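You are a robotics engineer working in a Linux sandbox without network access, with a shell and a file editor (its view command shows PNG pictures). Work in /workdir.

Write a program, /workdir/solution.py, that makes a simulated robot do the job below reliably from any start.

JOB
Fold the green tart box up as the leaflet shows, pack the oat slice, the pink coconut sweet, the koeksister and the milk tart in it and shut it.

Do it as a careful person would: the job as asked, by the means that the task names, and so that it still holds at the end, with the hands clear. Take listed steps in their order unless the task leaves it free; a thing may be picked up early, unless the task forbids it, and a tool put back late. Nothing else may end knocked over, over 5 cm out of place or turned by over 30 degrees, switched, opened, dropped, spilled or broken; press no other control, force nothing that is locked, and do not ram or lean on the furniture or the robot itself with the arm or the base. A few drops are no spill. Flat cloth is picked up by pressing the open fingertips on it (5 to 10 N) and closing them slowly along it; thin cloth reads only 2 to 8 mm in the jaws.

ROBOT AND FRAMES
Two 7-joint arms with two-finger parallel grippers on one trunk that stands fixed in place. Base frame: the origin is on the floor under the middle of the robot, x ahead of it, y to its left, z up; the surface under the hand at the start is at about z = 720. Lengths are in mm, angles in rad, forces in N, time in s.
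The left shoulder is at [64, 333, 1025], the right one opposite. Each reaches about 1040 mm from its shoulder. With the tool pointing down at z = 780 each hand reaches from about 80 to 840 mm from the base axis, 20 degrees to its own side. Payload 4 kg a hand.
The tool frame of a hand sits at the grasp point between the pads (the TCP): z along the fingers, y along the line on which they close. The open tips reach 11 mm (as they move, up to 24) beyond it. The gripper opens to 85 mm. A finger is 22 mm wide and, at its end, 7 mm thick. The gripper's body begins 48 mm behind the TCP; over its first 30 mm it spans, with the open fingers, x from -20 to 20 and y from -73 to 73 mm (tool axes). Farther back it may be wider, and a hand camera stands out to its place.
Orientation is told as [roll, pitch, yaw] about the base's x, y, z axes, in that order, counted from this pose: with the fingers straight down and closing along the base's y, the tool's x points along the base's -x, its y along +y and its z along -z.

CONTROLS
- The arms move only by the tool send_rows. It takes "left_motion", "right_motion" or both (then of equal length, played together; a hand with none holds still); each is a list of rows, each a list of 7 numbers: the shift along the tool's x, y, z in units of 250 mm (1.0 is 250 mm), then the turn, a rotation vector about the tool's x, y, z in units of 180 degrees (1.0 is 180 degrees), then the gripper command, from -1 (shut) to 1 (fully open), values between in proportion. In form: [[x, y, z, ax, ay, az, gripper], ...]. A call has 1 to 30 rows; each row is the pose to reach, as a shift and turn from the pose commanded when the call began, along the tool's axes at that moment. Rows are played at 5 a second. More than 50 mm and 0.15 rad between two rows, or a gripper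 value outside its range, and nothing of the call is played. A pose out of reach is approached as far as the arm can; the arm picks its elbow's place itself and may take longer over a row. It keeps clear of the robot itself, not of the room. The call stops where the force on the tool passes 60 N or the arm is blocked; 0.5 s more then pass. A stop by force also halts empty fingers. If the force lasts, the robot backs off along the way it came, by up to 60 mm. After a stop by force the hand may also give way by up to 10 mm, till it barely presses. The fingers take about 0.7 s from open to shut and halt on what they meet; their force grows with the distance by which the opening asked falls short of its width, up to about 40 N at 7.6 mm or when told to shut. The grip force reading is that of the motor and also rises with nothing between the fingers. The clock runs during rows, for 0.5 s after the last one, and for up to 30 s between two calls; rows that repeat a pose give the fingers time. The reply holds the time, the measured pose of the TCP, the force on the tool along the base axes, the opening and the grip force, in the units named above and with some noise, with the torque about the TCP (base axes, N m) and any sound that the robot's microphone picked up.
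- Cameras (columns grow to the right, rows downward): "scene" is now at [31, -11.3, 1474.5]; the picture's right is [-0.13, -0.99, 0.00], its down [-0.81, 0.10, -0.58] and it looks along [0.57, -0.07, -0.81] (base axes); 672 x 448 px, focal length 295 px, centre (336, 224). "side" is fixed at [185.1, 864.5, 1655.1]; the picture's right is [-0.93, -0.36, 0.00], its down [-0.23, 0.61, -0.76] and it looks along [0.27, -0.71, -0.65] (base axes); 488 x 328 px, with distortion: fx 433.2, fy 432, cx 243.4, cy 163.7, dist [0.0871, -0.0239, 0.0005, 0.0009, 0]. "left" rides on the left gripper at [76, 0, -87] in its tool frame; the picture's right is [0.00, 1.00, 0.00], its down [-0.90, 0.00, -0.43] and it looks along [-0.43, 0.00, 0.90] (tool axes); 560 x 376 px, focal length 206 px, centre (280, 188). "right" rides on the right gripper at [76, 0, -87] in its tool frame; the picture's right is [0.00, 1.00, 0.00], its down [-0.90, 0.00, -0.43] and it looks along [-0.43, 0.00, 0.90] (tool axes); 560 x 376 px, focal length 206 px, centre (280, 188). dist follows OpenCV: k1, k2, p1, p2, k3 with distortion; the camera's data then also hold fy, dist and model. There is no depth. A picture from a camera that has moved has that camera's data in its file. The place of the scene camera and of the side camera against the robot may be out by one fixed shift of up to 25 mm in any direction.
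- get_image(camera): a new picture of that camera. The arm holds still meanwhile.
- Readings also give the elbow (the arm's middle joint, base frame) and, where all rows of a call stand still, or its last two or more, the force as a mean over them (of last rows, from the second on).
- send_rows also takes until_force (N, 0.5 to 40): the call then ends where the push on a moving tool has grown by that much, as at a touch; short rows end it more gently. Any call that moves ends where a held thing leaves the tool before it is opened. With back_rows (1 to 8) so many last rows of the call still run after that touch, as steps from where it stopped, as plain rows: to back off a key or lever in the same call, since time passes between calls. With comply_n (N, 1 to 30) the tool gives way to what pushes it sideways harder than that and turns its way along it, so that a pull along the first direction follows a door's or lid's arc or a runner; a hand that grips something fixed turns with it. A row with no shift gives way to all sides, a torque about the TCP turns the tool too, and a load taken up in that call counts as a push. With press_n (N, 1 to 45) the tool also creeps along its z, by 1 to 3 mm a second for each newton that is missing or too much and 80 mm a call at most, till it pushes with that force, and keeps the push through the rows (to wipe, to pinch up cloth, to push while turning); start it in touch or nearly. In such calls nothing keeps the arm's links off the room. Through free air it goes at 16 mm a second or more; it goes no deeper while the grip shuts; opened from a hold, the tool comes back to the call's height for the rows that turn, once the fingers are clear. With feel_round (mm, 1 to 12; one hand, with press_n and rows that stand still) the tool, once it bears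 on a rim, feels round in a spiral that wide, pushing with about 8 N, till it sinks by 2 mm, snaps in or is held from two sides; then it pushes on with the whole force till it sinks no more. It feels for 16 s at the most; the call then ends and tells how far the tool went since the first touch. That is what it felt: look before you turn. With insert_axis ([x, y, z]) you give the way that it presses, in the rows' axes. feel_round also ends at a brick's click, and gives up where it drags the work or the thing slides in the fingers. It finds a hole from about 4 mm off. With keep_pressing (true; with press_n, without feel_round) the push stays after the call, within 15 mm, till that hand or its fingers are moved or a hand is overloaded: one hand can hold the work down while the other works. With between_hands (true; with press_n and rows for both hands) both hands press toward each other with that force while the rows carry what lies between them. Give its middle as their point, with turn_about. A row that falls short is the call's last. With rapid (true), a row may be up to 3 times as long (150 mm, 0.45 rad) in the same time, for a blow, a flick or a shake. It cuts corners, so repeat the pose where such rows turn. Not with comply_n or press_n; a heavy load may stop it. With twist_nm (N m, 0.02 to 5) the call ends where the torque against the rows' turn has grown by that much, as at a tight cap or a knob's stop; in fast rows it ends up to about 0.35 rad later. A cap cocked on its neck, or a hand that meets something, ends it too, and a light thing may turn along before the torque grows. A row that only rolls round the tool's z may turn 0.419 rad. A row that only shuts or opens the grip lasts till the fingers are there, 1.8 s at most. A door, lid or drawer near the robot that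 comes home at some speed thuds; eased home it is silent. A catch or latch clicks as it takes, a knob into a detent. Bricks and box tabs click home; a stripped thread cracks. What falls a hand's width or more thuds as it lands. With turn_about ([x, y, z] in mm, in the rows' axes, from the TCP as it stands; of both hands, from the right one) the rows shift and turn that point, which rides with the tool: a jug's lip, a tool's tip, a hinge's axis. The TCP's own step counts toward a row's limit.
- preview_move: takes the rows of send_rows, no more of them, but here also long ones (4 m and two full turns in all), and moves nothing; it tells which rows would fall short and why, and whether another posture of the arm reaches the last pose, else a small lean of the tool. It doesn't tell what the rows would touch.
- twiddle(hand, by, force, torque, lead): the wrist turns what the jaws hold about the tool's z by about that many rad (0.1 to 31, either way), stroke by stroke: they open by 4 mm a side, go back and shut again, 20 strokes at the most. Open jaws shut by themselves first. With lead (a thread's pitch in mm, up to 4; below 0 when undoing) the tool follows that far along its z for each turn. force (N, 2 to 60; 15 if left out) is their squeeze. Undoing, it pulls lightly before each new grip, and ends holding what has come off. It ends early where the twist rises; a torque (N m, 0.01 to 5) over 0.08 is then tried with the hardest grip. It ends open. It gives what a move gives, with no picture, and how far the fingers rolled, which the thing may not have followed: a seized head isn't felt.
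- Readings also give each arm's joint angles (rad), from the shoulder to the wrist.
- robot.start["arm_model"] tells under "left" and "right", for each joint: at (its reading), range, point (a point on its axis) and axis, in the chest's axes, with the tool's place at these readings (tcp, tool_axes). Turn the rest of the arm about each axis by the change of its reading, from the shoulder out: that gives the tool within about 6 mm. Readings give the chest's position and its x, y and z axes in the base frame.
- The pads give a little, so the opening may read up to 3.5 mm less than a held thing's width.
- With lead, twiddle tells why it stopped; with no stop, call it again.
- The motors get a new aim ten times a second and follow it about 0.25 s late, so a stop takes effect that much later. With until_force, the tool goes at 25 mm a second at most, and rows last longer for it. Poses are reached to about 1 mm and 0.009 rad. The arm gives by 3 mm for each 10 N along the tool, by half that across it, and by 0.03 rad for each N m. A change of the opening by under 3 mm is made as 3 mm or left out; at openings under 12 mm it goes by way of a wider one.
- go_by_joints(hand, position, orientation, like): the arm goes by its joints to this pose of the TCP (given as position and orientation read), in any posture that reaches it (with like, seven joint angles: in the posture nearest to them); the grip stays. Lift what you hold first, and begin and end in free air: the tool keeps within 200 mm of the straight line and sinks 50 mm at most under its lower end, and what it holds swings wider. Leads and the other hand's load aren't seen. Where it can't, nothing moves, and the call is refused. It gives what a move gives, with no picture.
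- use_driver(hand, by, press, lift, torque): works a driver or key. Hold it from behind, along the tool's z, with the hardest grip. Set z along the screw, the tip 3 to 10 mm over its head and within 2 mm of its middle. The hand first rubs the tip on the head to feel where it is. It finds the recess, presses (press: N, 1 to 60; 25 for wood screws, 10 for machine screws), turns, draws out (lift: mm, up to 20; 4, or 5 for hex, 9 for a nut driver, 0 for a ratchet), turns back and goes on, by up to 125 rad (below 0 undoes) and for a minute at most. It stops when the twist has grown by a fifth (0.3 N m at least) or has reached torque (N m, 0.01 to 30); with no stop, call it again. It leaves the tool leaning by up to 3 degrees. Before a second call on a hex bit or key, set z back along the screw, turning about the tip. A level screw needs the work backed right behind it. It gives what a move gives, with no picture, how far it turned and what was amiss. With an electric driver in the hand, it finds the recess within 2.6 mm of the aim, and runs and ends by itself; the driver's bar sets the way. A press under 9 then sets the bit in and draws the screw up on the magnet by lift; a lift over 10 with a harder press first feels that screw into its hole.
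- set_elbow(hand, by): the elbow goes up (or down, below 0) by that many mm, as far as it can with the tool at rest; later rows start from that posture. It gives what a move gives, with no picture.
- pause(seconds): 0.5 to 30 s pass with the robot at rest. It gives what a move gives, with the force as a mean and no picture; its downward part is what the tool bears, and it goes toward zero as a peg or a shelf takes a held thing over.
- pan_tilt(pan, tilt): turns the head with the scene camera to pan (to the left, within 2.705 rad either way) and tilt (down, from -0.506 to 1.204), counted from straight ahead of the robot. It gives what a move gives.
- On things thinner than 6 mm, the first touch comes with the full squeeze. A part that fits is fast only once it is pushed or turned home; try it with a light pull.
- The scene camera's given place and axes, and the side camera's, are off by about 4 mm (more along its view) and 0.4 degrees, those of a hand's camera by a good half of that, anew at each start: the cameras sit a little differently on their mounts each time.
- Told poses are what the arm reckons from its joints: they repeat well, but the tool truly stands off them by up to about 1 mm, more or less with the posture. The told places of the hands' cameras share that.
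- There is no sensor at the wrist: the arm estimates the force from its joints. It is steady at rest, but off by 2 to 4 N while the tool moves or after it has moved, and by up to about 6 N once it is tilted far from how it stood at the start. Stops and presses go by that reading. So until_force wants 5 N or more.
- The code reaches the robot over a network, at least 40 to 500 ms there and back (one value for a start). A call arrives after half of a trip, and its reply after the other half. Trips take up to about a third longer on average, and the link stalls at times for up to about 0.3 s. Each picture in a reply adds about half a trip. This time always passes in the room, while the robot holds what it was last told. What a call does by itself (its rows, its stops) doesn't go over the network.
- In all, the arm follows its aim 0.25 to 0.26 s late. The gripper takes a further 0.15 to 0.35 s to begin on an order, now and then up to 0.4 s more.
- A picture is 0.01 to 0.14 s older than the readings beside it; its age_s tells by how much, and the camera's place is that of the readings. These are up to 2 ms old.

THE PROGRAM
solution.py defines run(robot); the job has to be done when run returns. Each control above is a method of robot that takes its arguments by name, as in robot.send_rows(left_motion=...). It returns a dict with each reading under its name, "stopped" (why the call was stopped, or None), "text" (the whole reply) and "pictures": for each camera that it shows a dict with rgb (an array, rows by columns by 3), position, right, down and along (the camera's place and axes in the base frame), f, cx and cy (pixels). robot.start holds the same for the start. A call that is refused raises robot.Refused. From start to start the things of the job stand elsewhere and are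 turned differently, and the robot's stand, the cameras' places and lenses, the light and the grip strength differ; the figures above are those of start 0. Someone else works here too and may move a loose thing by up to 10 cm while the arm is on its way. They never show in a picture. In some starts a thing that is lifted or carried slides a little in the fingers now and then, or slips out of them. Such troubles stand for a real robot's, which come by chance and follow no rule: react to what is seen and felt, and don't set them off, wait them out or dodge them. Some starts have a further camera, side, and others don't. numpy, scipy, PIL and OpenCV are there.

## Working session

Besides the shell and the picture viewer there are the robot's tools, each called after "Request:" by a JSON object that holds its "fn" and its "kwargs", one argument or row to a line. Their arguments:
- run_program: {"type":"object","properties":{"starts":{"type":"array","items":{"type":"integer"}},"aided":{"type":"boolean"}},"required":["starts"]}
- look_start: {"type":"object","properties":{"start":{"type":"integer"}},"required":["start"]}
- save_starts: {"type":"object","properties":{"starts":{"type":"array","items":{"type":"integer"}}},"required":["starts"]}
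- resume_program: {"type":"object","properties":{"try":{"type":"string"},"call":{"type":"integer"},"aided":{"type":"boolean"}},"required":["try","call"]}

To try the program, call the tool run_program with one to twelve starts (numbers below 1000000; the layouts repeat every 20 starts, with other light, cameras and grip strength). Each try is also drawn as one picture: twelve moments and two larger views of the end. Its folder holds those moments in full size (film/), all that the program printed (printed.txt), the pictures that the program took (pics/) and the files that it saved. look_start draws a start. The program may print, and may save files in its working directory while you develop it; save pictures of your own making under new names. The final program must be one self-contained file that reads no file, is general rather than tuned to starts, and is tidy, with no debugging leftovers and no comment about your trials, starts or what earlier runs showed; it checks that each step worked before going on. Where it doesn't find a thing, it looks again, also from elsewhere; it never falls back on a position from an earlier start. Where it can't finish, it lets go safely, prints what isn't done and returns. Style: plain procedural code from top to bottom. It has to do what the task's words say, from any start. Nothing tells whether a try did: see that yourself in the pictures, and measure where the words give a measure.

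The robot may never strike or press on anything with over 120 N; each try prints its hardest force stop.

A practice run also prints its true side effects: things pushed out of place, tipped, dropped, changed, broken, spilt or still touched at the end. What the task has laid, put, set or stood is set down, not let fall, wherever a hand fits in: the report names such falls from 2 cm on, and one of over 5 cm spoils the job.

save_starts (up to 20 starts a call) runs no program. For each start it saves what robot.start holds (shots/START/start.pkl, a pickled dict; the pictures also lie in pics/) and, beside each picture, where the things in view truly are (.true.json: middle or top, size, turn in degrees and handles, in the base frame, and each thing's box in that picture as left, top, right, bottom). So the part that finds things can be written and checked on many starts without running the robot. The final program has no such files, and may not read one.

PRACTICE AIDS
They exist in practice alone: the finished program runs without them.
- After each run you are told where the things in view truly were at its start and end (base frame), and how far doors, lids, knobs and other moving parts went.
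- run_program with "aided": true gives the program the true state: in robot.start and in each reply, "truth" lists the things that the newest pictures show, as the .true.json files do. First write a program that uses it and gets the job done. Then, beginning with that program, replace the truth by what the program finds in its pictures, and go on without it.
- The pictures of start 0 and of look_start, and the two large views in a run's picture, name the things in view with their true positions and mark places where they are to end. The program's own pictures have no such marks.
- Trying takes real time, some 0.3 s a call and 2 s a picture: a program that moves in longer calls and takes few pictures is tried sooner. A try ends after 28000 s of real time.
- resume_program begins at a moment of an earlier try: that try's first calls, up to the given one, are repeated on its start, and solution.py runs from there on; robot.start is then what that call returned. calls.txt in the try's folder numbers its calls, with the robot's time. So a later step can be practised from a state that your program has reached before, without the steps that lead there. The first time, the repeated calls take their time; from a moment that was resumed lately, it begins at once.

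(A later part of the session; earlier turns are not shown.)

```bash
cd /workdir && ls && cat lib.py && cat fold.py && cat body.py && cat body_a.py && cat mk.sh
```

```text
__pycache__
body.py
body_a.py
fold.py
fold_027.py
lib.py
mk.sh
mont.py
pics
rect.py
runs
shots
solution.py
start0
summ.py
v
import numpy as np, cv2
np.set_printoptions(suppress=True, precision=1)
from scipy.spatial.transform import Rotation as Rot
R0 = np.diag([-1.0, 1.0, -1.0])
CMD = {}
LAST = {}
KEYS = []
def rpy(r=0, p=0, y=0):
    return Rot.from_euler('xyz', [r, p, y], degrees=True).as_matrix() @ R0
def meas(rep, h):
    return np.array(rep[h+'_position'], float), Rot.from_euler('xyz', rep[h+'_orientation']).as_matrix() @ R0
def init(robot):
    LAST.update(robot.start)
    for h in ('left', 'right'):
        p, R = meas(robot.start, h)
        CMD[h] = [p, R, min(85.0, robot.start[h+'_gripper_width'])]
def interp(a, b, s):
    rv = Rot.from_matrix(a[1].T @ b[1]).as_rotvec()
    return [a[0] + (b[0]-a[0])*s, a[1] @ Rot.from_rotvec(rv*s).as_matrix(), a[2] + (b[2]-a[2])*s]
def nsteps(a, b, step, turn=0.14):
    ang = np.linalg.norm(Rot.from_matrix(a[1].T @ b[1]).as_rotvec())
    return max(1, int(np.ceil(max(np.linalg.norm(b[0]-a[0])/step, ang/turn))))
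def row(c, q):
    return [*(c[1].T @ (q[0]-c[0])/250), *(Rot.from_matrix(c[1].T @ q[1]).as_rotvec()/np.pi), float(np.clip(q[2]/42.5-1, -1, 1))]
def play(robot, paths, **kw):
    n = max(len(p) for p in paths.values())
    for i in range(0, n, 30):
        args = {}; ends = {}
        for h, p in paths.items():
            p = (p + [p[-1]]*n)[:n][i:i+30]
            args[h+'_motion'] = [[float(v) for v in row(CMD[h], q)] for q in p]
            ends[h] = p[-1]
        rep = robot.send_rows(**args, **kw)
        LAST.update(rep)
        if rep['right_elbow'][1] < -370: print('  ELBOW', rep['right_elbow'])
        ex = [l for l in rep['text'].split('\n') if not l.startswith(('t:', 'left_', 'right_', 'chest', 'head', 'left joints', 'right joints')) and 'as much as was asked' not in l and 'so far' not in l]
        if ex: print(f"  ! [{rep['t']:.0f}]", ' / '.join(ex)[:330], {h: (rep[h+'_joint angles'], rep[h+'_elbow']) for h in paths} if 'short' in ex[0] else '')
        for h in paths:
            CMD[h] = list(ends[h])
            if rep['stopped'] or kw.get('press_n') or 'short by' in rep['text']:
                CMD[h][0], CMD[h][1] = meas(rep, h)
        if rep['stopped'] and not kw.get('until_force'):
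            raise Halt
        if rep['stopped'] or 'short by' in rep['text']:
            break
    return rep
def full(h, q, prev=None):
    prev = prev or CMD[h]
    q = list(q) + [None]*(3-len(q))
    return [np.array(q[0], float) if q[0] is not None else prev[0], q[1] if q[1] is not None else prev[1], q[2] if q[2] is not None else prev[2]]
def move(robot, step=40, turn=0.14, **kw):
    """move(robot, left=[(p,R,g),...], right=[...]) waypoints"""
    W = {h: kw.pop(h) for h in ('left', 'right') if h in kw}
    paths = {h: [] for h in W}
    cur = {h: CMD[h] for h in W}
    for k in range(max(len(w) for w in W.values())):
        nxt = {h: full(h, W[h][k], cur[h]) if k < len(W[h]) else cur[h] for h in W}
        n = max(nsteps(cur[h], nxt[h], step, turn) for h in W)
        for h in W:
            paths[h] += [interp(cur[h], nxt[h], (i+1)/n) for i in range(n)]
        cur = nxt
    return play(robot, paths, **kw)
def snap(robot, cam, name):
    rep = robot.get_image(camera=cam); LAST.update(rep)
    pic = rep['pictures'][cam]
    cv2.imwrite(name+'.png', pic['rgb'][:, :, ::-1])
    import pickle; pickle.dump(pic, open(name+'.pkl', 'wb'))
    return rep
def tip_len(g):
    s = np.clip((g/2 - 5.6)/57.5, -1, 1)
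    return 24.0 - 57.5*(1 - np.sqrt(1 - s*s))
def T(tip, R, g):
    """waypoint from the place of the middle of the finger ends"""
    return (np.array(tip, float) - R[:, 2]*tip_len(g), R, g)
def tip(h):
    p, R = meas(LAST, h)
    return p + R[:, 2]*tip_len(CMD[h][2])
def st(tag=''):
    s = tag
    for h in ('left', 'right'):
        s += f" | {h[0]} " + ','.join(f'{x:.0f}' for x in btip(h)) + ' F' + ','.join(f'{x:.0f}' for x in LAST[h+'_contact_force']) + (f" w{LAST[h+'_gripper_width']}" if LAST[h+'_gripper_width'] > 0.5 else '')
    extra = [l for l in LAST['text'].split('\n') if not l.startswith(('t:', 'left_', 'right_', 'chest', 'head', 'left joints', 'right joints'))]
    extra = [e[:90] for e in extra if not e.startswith('stopped in')]
    print(f"[{LAST['t']:.0f}]", s, ang(KEYS))
def tr(robot, tag='', cam='scene', name=None):
    rep = snap(robot, cam, name) if name else robot.get_image(camera=cam)
    out = []
    for o in rep.get('truth', []):
        if o['name'] == 'green tart box':
            out.append(f"box {o['centre']} yaw {o['yaw']} tilt {o['tilt']}")
        elif 'now' in o and 'tart box' in o['name']:
            out.append(f"{''.join(w[0] for w in o['name'].split()[3:])}={o['now']:.0f}")
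    print('   TRUTH', tag, ' '.join(out[:1] + sorted(out[1:])))
    return rep

def ang(keys=None):
    out = []
    for o in LAST.get('truth', []):
        if o['name'] == 'green tart box':
            out.insert(0, f"box {o['centre'][0]:.0f},{o['centre'][1]:.0f},{o['centre'][2]:.0f} y{o['yaw']:.0f} t{o['tilt']}")
        elif 'now' in o and 'tart box' in o['name']:
            k = ''.join(w[0] for w in o['name'].split()[3:])
            if (not keys and abs(o['now']) > 0.5) or (keys and k in keys): out.append(f"{k}={o['now']:.0f}")
    return ' '.join(out[:1] + sorted(out[1:]))
class Halt(Exception): pass
UP = np.array([0, 0, 1.0])
BOX = {'o': np.array([600, -29, 720.0]), 'R': np.eye(3)}
SHOULDER = {'left': np.array([64, 333.0]), 'right': np.array([64, -333.0])}
def sind(a): return np.sin(np.radians(a))
def cosd(a): return np.cos(np.radians(a))
def vec(*a): return np.array(a, float)
def tool(yaw, lean=0, toward=(1, 0, 0)):
    """box-frame tool axes: turned by yaw, then the wrist leaned toward a direction"""
    ax = np.cross(UP, vec(*toward)); ax /= np.linalg.norm(ax)
    return Rot.from_rotvec(ax*np.radians(lean)).as_matrix() @ rpy(0, 0, yaw)
def P(pt, R, g, ox=0, oy=0):
    """world waypoint that puts a point of the finger ends on a box-frame point"""
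    p = vec(*pt) - R @ vec(ox, oy, tip_len(g))
    return (BOX['o'] + BOX['R'] @ p, BOX['R'] @ R, g)
def btip(h):
    return BOX['R'].T @ (tip(h) - BOX['o'])
def truth_box():
    for o in LAST.get('truth', []):
        if o['name'] == 'green tart box':
            BOX['o'] = vec(o['centre'][0], o['centre'][1], 720); BOX['R'] = Rot.from_euler('z', o['yaw'], degrees=True).as_matrix()
def go(robot, h, wps, **kw):
    return move(robot, **{h: wps}, **kw)
def rise(robot, h, height=110):
    p, R = meas(LAST, h)
    dz = max(0, height - btip(h)[2])
    return go(robot, h, [(p + UP*min(dz, 3), R), (p + UP*dz, R)], step=20)
def travel(robot, h, wp, height=110):
    p, R, g = CMD[h]
    z0 = BOX['o'][2] + height
    a = p + UP*max(0, z0 - (p + R[:, 2]*24)[2]); b = wp[0] + UP*max(0, z0 - (wp[0] + wp[1][:, 2]*24)[2])
    y0 = yaw_of(R); y1 = yaw_of(wp[1])
    mid = []
    if abs(y1 - y0) > 120:
        mid = [(a + (b-a)*s, rpy(0, 0, y0 + (y1-y0)*s), wp[2]) for s in (0.33, 0.66)]
    go(robot, h, [(a, R, g)] + mid + [(b, wp[1], wp[2])])
    return go(robot, h, [wp], step=20)
def yaw_of(R):
    y = np.degrees(np.arctan2(-R[0, 1] + -R[1, 0], R[1, 1] - R[0, 0]))
    return (y + 30) % 360 - 30
def hold(robot, h, u, v, R, depth=20, top=3):
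    travel(robot, h, P((u, v, top + 12), R, 0))
    wp = P((u, v, top + 1), R, 0)
    d = SHOULDER[h] - wp[0][:2]; d = np.append(0.38*d/np.linalg.norm(d), -1)
    go(robot, h, [wp, (wp[0] + d*depth,)], step=4)
    CMD[h+'_free'] = wp
def unhold(robot, h):
    wp = CMD.pop(h+'_free')
    go(robot, h, [wp, (wp[0] + UP*8,)], step=5)
OTHER = {'left': 'right', 'right': 'left'}
def fold_flat(robot, h, hinge, out, L, yaw, top, wait=0, push=13, lean=3.5):
    hinge = vec(*hinge, 0); out = vec(*out, 0); o = OTHER[h]
    def C(s, z, g=85, lean=3.5):
        R = tool(yaw, lean, out)
        return P(hinge + out*s + UP*z, R, g, oy=g/2*np.sign(R[:, 1] @ out))
    rest = (CMD[o][0],); brace = (CMD[o][0] + BOX['R'] @ out*5,)
    travel(robot, h, C(L + 7, 10))
    move(robot, **{h: [C(L + 7, -3.5), C(L, -3.5), C(L - push, -3)], o: [rest, rest, brace]}, step=2.5)
    go(robot, h, [C(L*cosd(a) - push, L*sind(a) - a/10) for a in (5, 15, 25, 35, 42)], step=2); st('lifted')
    move(robot, **{h: [C(L*cosd(42), L*sind(42) - 2), C(L + 5, L*0.45), C(L + 5, 5)], o: [rest]}, step=6)
    go(robot, h, [C(L - 4, 5), C(L - 9, 13), C(L*0.62, 0.48*L), C(L*0.42, 0.64*L)], step=3)
    r = L - 11
    def A(a): return C(r*cosd(a) + 1.5*sind(a), 1.5 + r*sind(a) - 1.5*cosd(a), 30, lean)
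    go(robot, h, [A(a) for a in np.linspace(85, 149, 12)], step=5); st('over')
    for a in range(155, top + 1, 5): go(robot, h, [A(a - 2), A(a)], step=1); st(f'over {a}')
    if wait: LAST.update(robot.pause(seconds=wait)); st('waited')
    go(robot, h, [A(a) for a in np.linspace(top, 90, 5)] + [C(L*0.6, r + 4, 30), C(L*0.6, L + 25, 30)], step=10); st('released')
def fold_ear(robot, h, su, sv, top=150, wait=4):
    turn = su*sv
    yaw0 = 90 if turn > 0 else 270
    def E(a, g=0, out=0, z=24):
        d = vec(-su*sind(a), sv*cosd(a), 0)
        return P(vec(su*(92 + out), sv*93, z) + 42*d, tool(yaw0 + turn*a), g)
    travel(robot, h, E(0, 50, 6))
    go(robot, h, [E(0, 30, 3), E(0, 10), E(0), E(0)], step=2); st('ear held')
    go(robot, h, [E(a) for a in np.linspace(0, top, 21)[1:]], step=10); 
    LAST.update(robot.pause(seconds=wait)); st('ear over')
    go(robot, h, [E(a) for a in np.linspace(top, 85, 10)] + [E(85, 10), E(85, 20), E(85, 20), E(85, 20), E(85, 20, z=45), E(85, 20, z=85)], step=15); st('ear free')
def raise_front(robot):
    h = 'right'; L = 106.5
    def O(v, z, lean=3.5, g=85):
        return P((0, v, z), tool(0, lean, (0, -1, 0)), g, oy=-g/2)
    def C(r, a, lean=3.5, g=85, dz=0):
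        return O(-96.5 - r*cosd(a), r*sind(a) + dz, lean, g)
    def M(a, push, lean=3.5, dz=0):
        return O(-150.5 - 52.5*cosd(a) + push, 52.5*sind(a) + dz, lean)
    travel(robot, h, M(0, -6, dz=10))
    go(robot, h, [M(0, -6, dz=-3.5), M(0, 0, dz=-3.5), M(0, 11, dz=-3)], step=2.5); st('pushed')
    go(robot, h, [M(a, 11, l, -a/10) for a, l in ((5, 3.5), (15, 5), (25, 10), (35, 15), (45, 20), (58, 20))], step=2); st('58')
    go(robot, h, [M(58, 0, 20, -6), O(-207, 30, 25), O(-205, 14, 30), O(-190, 4.5, 33)], step=6); st('under')
    def K(f, b, lean, g=85, s=28):
        return O(-96.5 - 54*cosd(f) - s*cosd(f + b) - 1.5*sind(f + b), 1.5 + 54*sind(f) + s*sind(f + b) - 1.5*cosd(f + b), lean, g)
    go(robot, h, [O(-178, 12, 35), K(0, 50, 35), K(15, 50, 35), K(30, 50, 35)], step=3); st('30')
    go(robot, h, [K(45, 50, 35, 60), K(60, 50, 30, 40), K(75, 50, 25, 40), K(92, 50, 20, 40)], step=4)
    LAST.update(robot.pause(seconds=6)); st('wall up')
    go(robot, h, [K(70, 35, 25, 40), O(-150, 70, 25, 40), O(-175, 115, 25, 0)], step=12); st('free')
def crease_top(robot):
    h = 'right'
    def N(v, z, lean):
        return P((0, v, z), tool(90, lean, (0, -1, 0)), 0, ox=-11)
    go(robot, h, [N(-165, 120, 20), N(-160, 66, 20)], step=15); st('ready')
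    go(robot, h, [N(-135, 66, 20), N(-105, 72, 20), N(-84, 70, 15)], step=5); st('tipped')
    go(robot, h, [N(-76, 60, 8), N(-74, 42, 3)], step=2.5)
    LAST.update(robot.pause(seconds=5)); st('ridge')
    go(robot, h, [N(-62, 46, 0), N(-48, 44, 0), N(-48, 30, 0)], step=2.5)
    LAST.update(robot.pause(seconds=5)); st('iw')
    go(robot, h, [N(-50, 50, 0), N(-75, 85, 5), N(-130, 120, 15)], step=10); st('free')
def roll_front(robot):
    h = 'right'
    def J(outer, inner, g=None):
        d = vec(*inner) - vec(*outer); m = (vec(*inner) + vec(*outer))/2
        w = np.linalg.norm(d)
        return P((0, m[0], m[1]), tool(0, np.degrees(np.arctan2(d[1], d[0])), (0, -1, 0)), w if g is None else g)
    go(robot, h, [J((-185, 85), (-144, 119)), J((-170, 44), (-129, 78))], step=15); st('ready')
    go(robot, h, [J((-145, 38), (-104, 72)), J((-120, 38), (-80, 69))], step=6); st('tipped')
    go(robot, h, [J((-98.5, 38), (-68, 61)), J((-98.5, 32), (-64, 46))], step=2.5); st('level')
    go(robot, h, [J((-98.5, 23), (-66, 30)), J((-98.5, 18), (-75, 20))], step=1.5); st('down')
    go(robot, h, [J((-98.5, 16), (-84, 16))]*5, step=1.5); st('14')
    go(robot, h, [J((-98.5, 16), (-88, 16), 9)]*6, step=1.5); st('9')
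    snap(robot, 'scene', 's2')
    go(robot, h, [J((-98.5, 20), (-88, 20), 30)]*5 + [J((-98.5, 110), (-88, 110), 30)], step=15); st('off')
def run(robot):
    init(robot)
    KEYS[:] = 'fw bw ls rs lfe lbe'.split()
    robot.pan_tilt(pan=0, tilt=0.95)
    move(robot, left=[([450, 130, 950], rpy(0,0,90), 85)], right=[([600, -250, 950], rpy(0,0,90), 0)])
    snap(robot, 'scene', 's1'); truth_box()
    hold(robot, 'right', 45, -10, tool(180, 15, (0.5,-1,0)), 23)
    fold_flat(robot, 'left', (-92, 0), (-1, 0), 51, 90, 170, wait=8, lean=15)
def run(robot):
    init(robot)
    robot.pan_tilt(pan=0, tilt=0.95)
    move(robot, left=[([450, 130, 950], rpy(0,0,0), 0)], right=[([600, -250, 950], rpy(0,0,90), 85)])
    hold(robot, 'left', -40, -35, tool(0, 15, (-0.5,1,0)), 20)
    robot.get_image(camera='scene')
    fold_flat(robot, 'right', (92, -50), (1, 0), 51, 90, 149, wait=15)
    travel(robot, 'right', P((60, -170, 120), tool(135), 0))
    unhold(robot, 'left'); truth_box()
    travel(robot, 'left', P((-130, 100, 120), tool(90), 85))
    hold(robot, 'right', 45, -10, tool(180, 15, (0.5,-1,0)), 23)
    snap(robot, 'scene', 's1'); truth_box()
    fold_flat(robot, 'left', (-92, 0), (-1, 0), 51, 90, 149, wait=15, lean=15)
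    unhold(robot, 'right')
    travel(robot, 'left', P((-92, 135, 120), tool(270), 50))
    hold(robot, 'right', 0, -55, tool(90, 20, (0,-1,0)), 18)
    snap(robot, 'left', 's2'); truth_box()
    fold_ear(robot, 'left', -1, 1)
    fold_ear(robot, 'left', 1, 1)
    unhold(robot, 'right')
    travel(robot, 'right', P((-92, -135, 120), tool(90), 50))
    hold(robot, 'left', 0, 45, tool(270, 20, (0,1,0)), 18)
    snap(robot, 'right', 's3'); truth_box()
    fold_ear(robot, 'right', -1, -1)
    fold_ear(robot, 'right', 1, -1)
    travel(robot, 'right', P((0, -150, 140), tool(90), 85))
    unhold(robot, 'left')
    snap(robot, 'right', 's4'); st('end')
cat lib.py fold.py $(ls more*.py 2>/dev/null) ${1:-body.py} | sed 's/^def run(robot)/def run0(robot)/' > solution.py
cat >> solution.py <<'F'
def run(robot):
    try: run0(robot)
    except Halt: snap(robot, 'scene', 'halt'); st('HALT')
F
python3 -m py_compile solution.py
```

View /workdir/start0/pics/000_scene.png

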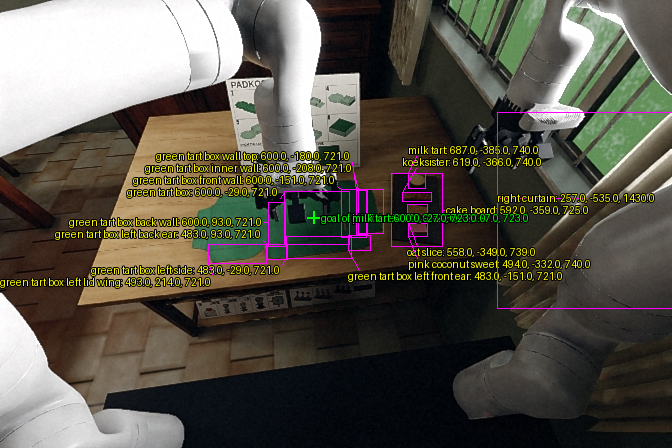

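```bash
cd /workdir && ls runs | tr '\n' ' '; echo; ls runs/027_start17 runs/027_start17/pics; cat runs/027_start17/printed.txt | cut -c1-220; tail -5 runs/027_start17/calls.txt; ls v; cat mont.py; cat rect.py; cat summ.py
```

```text
002_start17 003_start17 004_start17 005_start17 006_start17 007_start17 008_start17 009_start17 010_start17 011_start17 012_start17 013_start17 014_start17 015_start17 016_start17 017_start17 018_start17 019_start17 020_start17 021_start17 022_start17 023_start17 024_start17 025_start17 026_start17 027_start17 028_start17 028_start3 028_start8 
runs/027_start17:
calls.txt
film
film.png
pics
printed.txt
s1.pkl
s1.png
s3.pkl
s3.png
solution.py

runs/027_start17/pics:
152_left.json
152_left.png
155_right.json
155_right.png
[368] begin | l 55,-93,55 F-8,7,34 | r -43,-91,15 F4,-4,-3 w14.0 box 602,-29,723 y0 t1 fw=89 iw=103 lfe=90 ls=88 rs=88 wt=71
[371] 10 | l 56,-93,55 F-7,7,34 | r -43,-91,15 F4,-3,-3 w13.6 box 603,-29,722 y0 t0 fw=89 iw=104 lfe=90 ls=88 rs=88 wt=71
[374] shut | l 56,-92,55 F-6,7,34 | r -42,-92,15 F5,-4,-2 w9.2 box 604,-28,722 y-1 t0 fw=90 iw=107 lfe=90 ls=88 rs=88 wt=73
[378] left off | l 52,-51,106 F-0,-0,-1 | r -43,-91,15 F1,-2,-0 w9.2 box 603,-28,722 y-1 t0 fw=90 iw=105 lfe=90 ls=89 rfe=90 rs=89 wt=75
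[382] end | l 52,-51,105 F-0,0,-1 | r -43,-91,115 F2,-1,-3 w30.0 box 603,-28,722 y-1 t0 fw=90 iw=106 ls=88 rfe=90 rs=88 wt=73
112 373.6 s send_rows
113 373.9 s get_image
114 378.3 s send_rows
115 381.9 s send_rows
116 382.4 s get_image
a10.png
a17.png
all.png
l0.png
l1.png
l2.png
m.png
m1.png
top.png
import sys,cv2,numpy as np,glob,os
# usage: mont.py run cols scale name[:crop] ...
run=sorted(glob.glob(f'runs/{sys.argv[1]}*'))[-1] if sys.argv[1]!='last' else sorted(glob.glob('runs/*'))[-1]
cols=int(sys.argv[2]); sc=float(sys.argv[3]); ims=[]
for n in sys.argv[4:]:
    crop=None
    if ':' in n: n,c=n.split(':'); crop=[int(v) for v in c.split(',')]
    for f in sorted(glob.glob(f'{run}/{n}.png')):
        im=cv2.imread(f)
        if crop: im=im[crop[1]:crop[3],crop[0]:crop[2]]
        im=cv2.resize(im,None,fx=sc,fy=sc,interpolation=cv2.INTER_CUBIC if sc>1 else cv2.INTER_AREA)
        cv2.putText(im,os.path.basename(f)[:-4],(4,14),0,0.5,(0,255,255),1); ims.append(im)
H=max(i.shape[0] for i in ims);W=max(i.shape[1] for i in ims)
out=np.zeros((H*((len(ims)+cols-1)//cols),W*cols,3),np.uint8)
for k,im in enumerate(ims): out[k//cols*H:k//cols*H+im.shape[0],k%cols*W:k%cols*W+im.shape[1]]=im
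cv2.imwrite('v/m.png',out); print(run,out.shape)
import numpy as np, cv2, pickle
def proj(pic,P):
    d=np.asarray(P,float)-pic['position']
    x=d@pic['right'];y=d@pic['down'];z=d@pic['along']
    u=x/z;v=y/z
    if 'dist' in pic:
        k=pic['dist'];r2=u*u+v*v;s=1+k[0]*r2+k[1]*r2*r2+k[4]*r2**3
        u,v=u*s+2*k[2]*u*v+k[3]*(r2+2*u*u),v*s+k[2]*(r2+2*v*v)+2*k[3]*u*v
    return np.stack([pic['cx']+pic['f']*u,pic['cy']+pic.get('fy',pic['f'])*v],-1)
def rect(pic,o,eu,ev,W,H,res):
    uu,vv=np.meshgrid(np.arange(int(W/res))*res,np.arange(int(H/res))*res)
    P=np.array(o,float)+uu[...,None]*np.array(eu,float)+vv[...,None]*np.array(ev,float)
    m=(proj(pic,P)-0.5).astype(np.float32)
    return cv2.remap(pic['rgb'],m[...,0],m[...,1],cv2.INTER_CUBIC)
import json,glob,pickle
for s in range(20):
    th={}
    for f in glob.glob(f'shots/{s}/pics/*.true.json'):
        for t in json.load(open(f))['things']: th[t['name']]=t
    d=pickle.load(open(f'shots/{s}/start.pkl','rb'))
    print('==',s,list(d['pictures']), d['left_position'],d['right_position'], d['chest position'])
    for n,t in th.items():
        if 'green tart box ' in n and 'inside' not in n: continue
        print('   ',n,t.get('centre',t.get('top')),t.get('size'),t.get('yaw'))
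```

View /workdir/runs/027_start17/film.png

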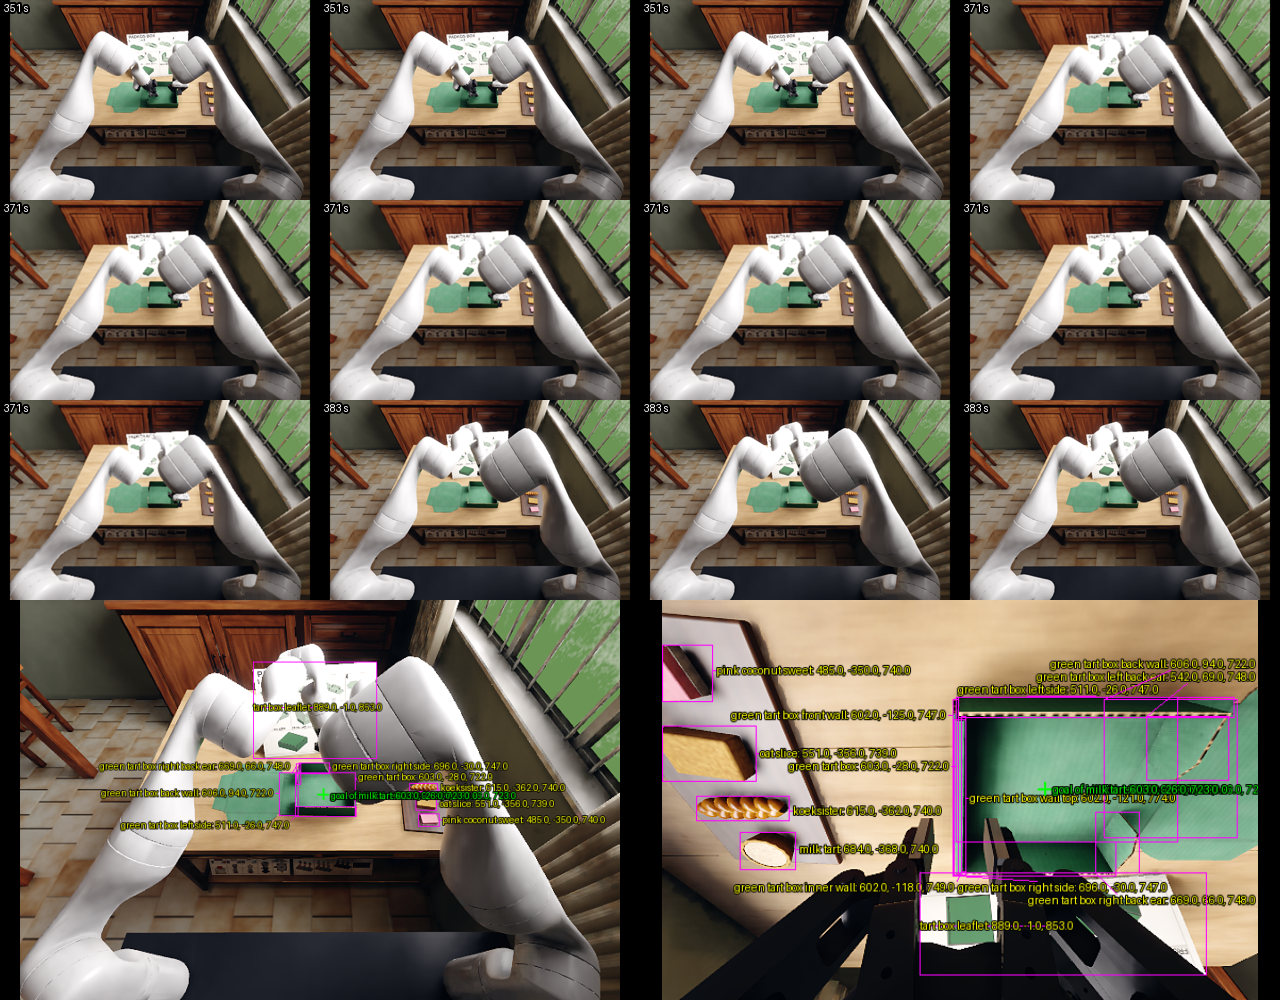

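```bash
cd /workdir && python3 - <<'E'
import cv2
for f in ['v/l0.png','v/l1.png','v/l2.png']:
    print(f, cv2.imread(f).shape)
E
cat shots/17/pics/*scene.true.json | python3 -c "
import json,sys
d=json.load(sys.stdin)
for t in d['things']: print(json.dumps(t)[:420])
"
```

```text
v/l0.png (1128, 1680, 3)
v/l1.png (678, 1920, 3)
v/l2.png (1128, 1680, 3)
{"name": "green tart box", "centre": [600.0, -29.0, 721.0], "size": [183.0, 193.0, 3.0], "yaw": 0.0, "tilt": 0, "foot_top_z": [720.0, 723.0], "box": [280, 192, 349, 248]}
{"name": "oat slice", "centre": [551.0, -356.0, 739.0], "size": [60.0, 42.0, 18.0], "yaw": -100.0, "tilt": 0, "foot_top_z": [730.0, 748.0], "box": [411, 208, 433, 223]}
{"name": "green tart box inside", "top": [600.0, -27.0, 723.0], "size": [156.0, 156.0], "yaw": 0.0}
{"name": "pink coconut sweet", "centre": [485.0, -350.0, 740.0], "size": [50.0, 34.0, 20.0], "yaw": -88.0, "tilt": 0, "foot_top_z": [730.0, 749.0], "box": [416, 226, 438, 241]}
{"name": "koeksister", "centre": [615.0, -362.0, 740.0], "size": [86.0, 29.0, 20.0], "yaw": -91.0, "tilt": 0, "foot_top_z": [730.0, 750.0], "box": [403, 194, 433, 203]}
{"name": "milk tart", "centre": [684.0, -368.0, 740.0], "size": [57.0, 57.0, 20.0], "yaw": -95.0, "tilt": 0, "foot_top_z": [730.0, 750.0], "box": [405, 174, 423, 189]}
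{"name": "green tart box left side", "centre": [483.0, -29.0, 721.0], "moves": "turns", "axis": [0.0, 1.0, 0.0], "pivot": [508.0, -29.0, 721.0], "now": 0.0, "shut_open": [90.0, 0.0], "box": [283, 239, 351, 263]}
{"name": "green tart box back wall", "centre": [600.0, 93.0, 721.0], "moves": "turns", "axis": [1.0, 0.0, 0.0], "pivot": [600.0, 68.0, 721.0], "now": -0.0, "shut_open": [90.0, 0.0], "box": [263, 199, 282, 250]}
{"name": "green tart box left back ear", "centre": [483.0, 93.0, 721.0], "handles": [[493.0, 115.0, 721.0]], "moves": "turns", "axis": [1.0, 0.0, 0.0], "pivot": [482.0, 64.0, 721.0], "now": 0.0, "shut_open": [90.0, 0.0], "box": [262, 248, 284, 264]}
{"name": "cake board", "centre": [587.0, -359.0, 725.0], "size": [150.0, 280.0, 10.0], "yaw": -95.0, "tilt": 0, "foot_top_z": [720.0, 730.0], "box": [388, 175, 455, 249]}
{"name": "green tart box right side", "centre": [717.0, -29.0, 721.0], "moves": "turns", "axis": [0.0, -1.0, 0.0], "pivot": [691.0, -29.0, 721.0], "now": 0.0, "shut_open": [90.0, 0.0], "box": [280, 181, 338, 198]}
{"name": "green tart box front wall", "centre": [600.0, -151.0, 721.0], "moves": "turns", "axis": [-1.0, 0.0, 0.0], "pivot": [600.0, -125.0, 721.0], "now": -0.0, "shut_open": [90.0, 0.0], "box": [339, 190, 366, 240]}
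{"name": "green tart box right back ear", "centre": [717.0, 93.0, 721.0], "handles": [[713.0, 115.0, 721.0]], "moves": "turns", "axis": [1.0, 0.0, 0.0], "pivot": [718.0, 64.0, 721.0], "now": 0.0, "shut_open": [90.0, 0.0], "box": [262, 187, 281, 200]}
{"name": "green tart box left front ear", "centre": [483.0, -151.0, 721.0], "handles": [[493.0, -174.0, 721.0]], "moves": "turns", "axis": [-1.0, 0.0, 0.0], "pivot": [482.0, -122.0, 721.0], "now": -0.0, "shut_open": [90.0, 0.0], "box": [348, 238, 370, 254]}
{"name": "green tart box lid", "centre": [600.0, 210.0, 721.0], "moves": "turns", "axis": [1.0, 0.0, 0.0], "pivot": [600.0, 119.0, 721.0], "now": 0.0, "shut_open": [90.0, 0.0], "box": [198, 201, 264, 257]}
{"name": "green tart box left lid wing", "centre": [493.0, 214.0, 721.0], "handles": [[478.0, 226.0, 721.0]], "moves": "turns", "axis": [0.0, 1.0, 0.0], "pivot": [513.0, 211.0, 721.0], "now": 0.0, "shut_open": [90.0, 0.0], "box": [200, 248, 262, 269]}
```

View /workdir/v/l2.png

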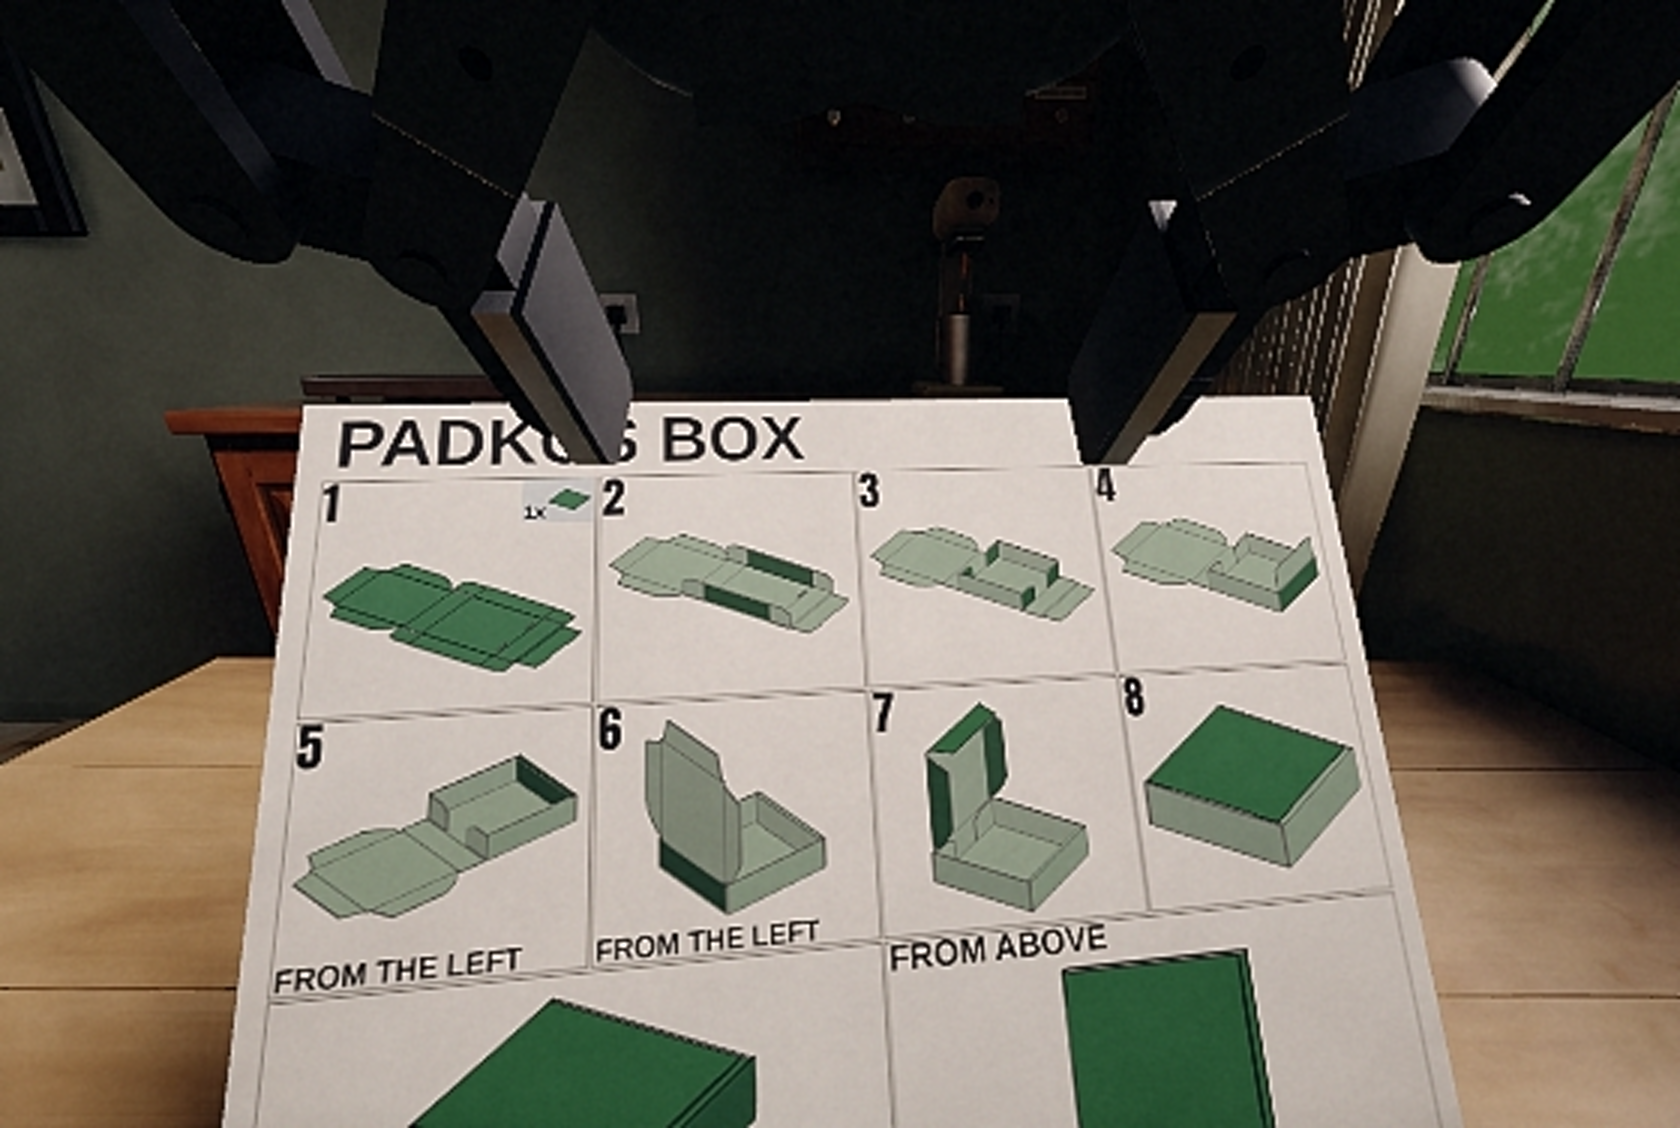

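```bash
cd /workdir && cat fold_027.py | sed -n '/def raise_front/,$p' | head -5; sed -n '/def run0/,$p' runs/026_start17/solution.py; cat runs/026_start17/printed.txt | cut -c1-200; sed -n '/def run0/,$p' runs/027_start17/solution.py
```

```text
def raise_front(robot):
    h = 'right'; L = 106.5
    def O(v, z, lean=3.5, g=85):
        return P((0, v, z), tool(0, lean, (0, -1, 0)), g, oy=-g/2)
    def C(r, a, lean=3.5, g=85, dz=0):
def run0(robot):
    init(robot); truth_box(); CMD['right'][2] = 9; CMD['left'][2] = 0
    KEYS[:] = 'fw wt iw ls rs lfe rfe'.split()
    st('begin')
    assert abs(btip('right')[2] - 22) < 6
    go(robot, 'right', [P((0, -92.5, 22), tool(0), 13)]*5); st('light')
    go(robot, 'right', [P((-40, -92.5, 22), tool(0, 12, (-1, 0, 0)), 13)], step=4); st('slid')
    p = CMD['left'][0]
    go(robot, 'left', [(p + UP*5,), (p + UP*80,)], step=10); st('left up')
    R = tool(180, 20, (0, 1, 0))
    travel(robot, 'left', P((60, -92, 66), R, 0), height=85); st('over ridge')
    for z in (56, 50, 45, 40, 36):
        go(robot, 'left', [P((60 - 0.3*(57 - z), -92 + 0.15*(57 - z), z), R, 0)], step=1.5); st(f'z {z}')
    go(robot, 'right', [(None, None, 0)]*6); st('shut')
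    snap(robot, 'left', 's1')
    go(robot, 'left', [P((60, -92, 60), R, 0), P((60, -60, 100), R, 0)], step=6); st('left off')
    go(robot, 'right', [(None, None, 30)]*5 + [P((-40, -92.5, 110), tool(0), 30)], step=15)
    snap(robot, 'right', 's3'); st('end')
def run(robot):
    try: run0(robot)
    except Halt: snap(robot, 'scene', 'halt'); st('HALT')
[352] begin | l 1,35,7 F-0,3,31 | r 1,-93,23 F-1,-2,9 w9.2 box 603,-28,721 y-1 t0 fw=90 iw=120 lfe=90 ls=88 rfe=90 rs=88 wt=59
[354] light | l 1,35,7 F-1,4,31 | r -3,-91,15 F2,0,0 w13.6 box 603,-28,721 y-1 t0 fw=90 iw=119 lfe=90 ls=88 rfe=90 rs=88 wt=55
[357] slid | l 1,35,7 F-1,3,31 | r -42,-91,15 F4,1,-3 w13.6 box 603,-28,721 y-1 t0 fw=90 iw=121 lfe=90 ls=88 rfe=90 rs=88 wt=52
[360] left up | l -5,38,64 F0,1,-1 | r -42,-93,15 F1,-3,-1 w14.0 box 601,-29,722 y0 t0 fw=90 iw=120 lfe=90 ls=88 rfe=90 rs=88 wt=52
[364] over ridge | l 55,-92,57 F-6,5,19 | r -42,-93,15 F2,-3,-2 w14.0 box 601,-29,722 y0 t0 fw=90 iw=117 lfe=90 ls=88 rfe=90 rs=88 wt=56
[367] z 56 | l 55,-93,56 F-8,7,28 | r -42,-93,15 F3,-4,-3 w14.0 box 602,-29,723 y0 t1 fw=89 iw=103 lfe=90 ls=88 rfe=90 rs=88 wt=71
[368] z 50 | l 56,-93,55 F-8,7,34 | r -42,-93,15 F4,-4,-3 w14.0 box 602,-29,723 y0 t1 fw=89 iw=103 lfe=90 ls=88 rfe=90 rs=88 wt=71
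[370] z 45 | l 56,-93,55 F-6,8,38 | r -42,-93,15 F3,-4,-3 w14.0 box 603,-29,722 y0 t0 fw=89 iw=103 lfe=90 ls=88 rfe=90 rs=88 wt=71
  ! [372] stopped in row 4 (left hand): the arm was blocked; the commanded pose is now the measured one 
[372] HALT | l 57,-93,57 F-0,0,4 | r -43,-93,14 F3,-4,-1 w14.0 box 603,-29,721 y0 t0 fw=90 iw=104 lfe=90 ls=88 rfe=90 rs=88 wt=69
def run0(robot):
    init(robot); truth_box(); CMD['right'][2] = 13; CMD['left'][2] = 0
    KEYS[:] = 'fw wt iw ls rs lfe rfe'.split()
    st('begin')
    go(robot, 'right', [(None, None, 10)]*6); st('10')
    go(robot, 'right', [(None, None, 0)]*6); st('shut')
    snap(robot, 'left', 's1')
    p = CMD['left'][0]
    go(robot, 'left', [(p + UP*30,), (p + vec(0, 40, 80),)], step=6); st('left off')
    p = CMD['right'][0]
    go(robot, 'right', [(None, None, 30)]*5 + [(p + UP*100,)], step=15)
    snap(robot, 'right', 's3'); st('end')
def run(robot):
    try: run0(robot)
    except Halt: snap(robot, 'scene', 'halt'); st('HALT')
```

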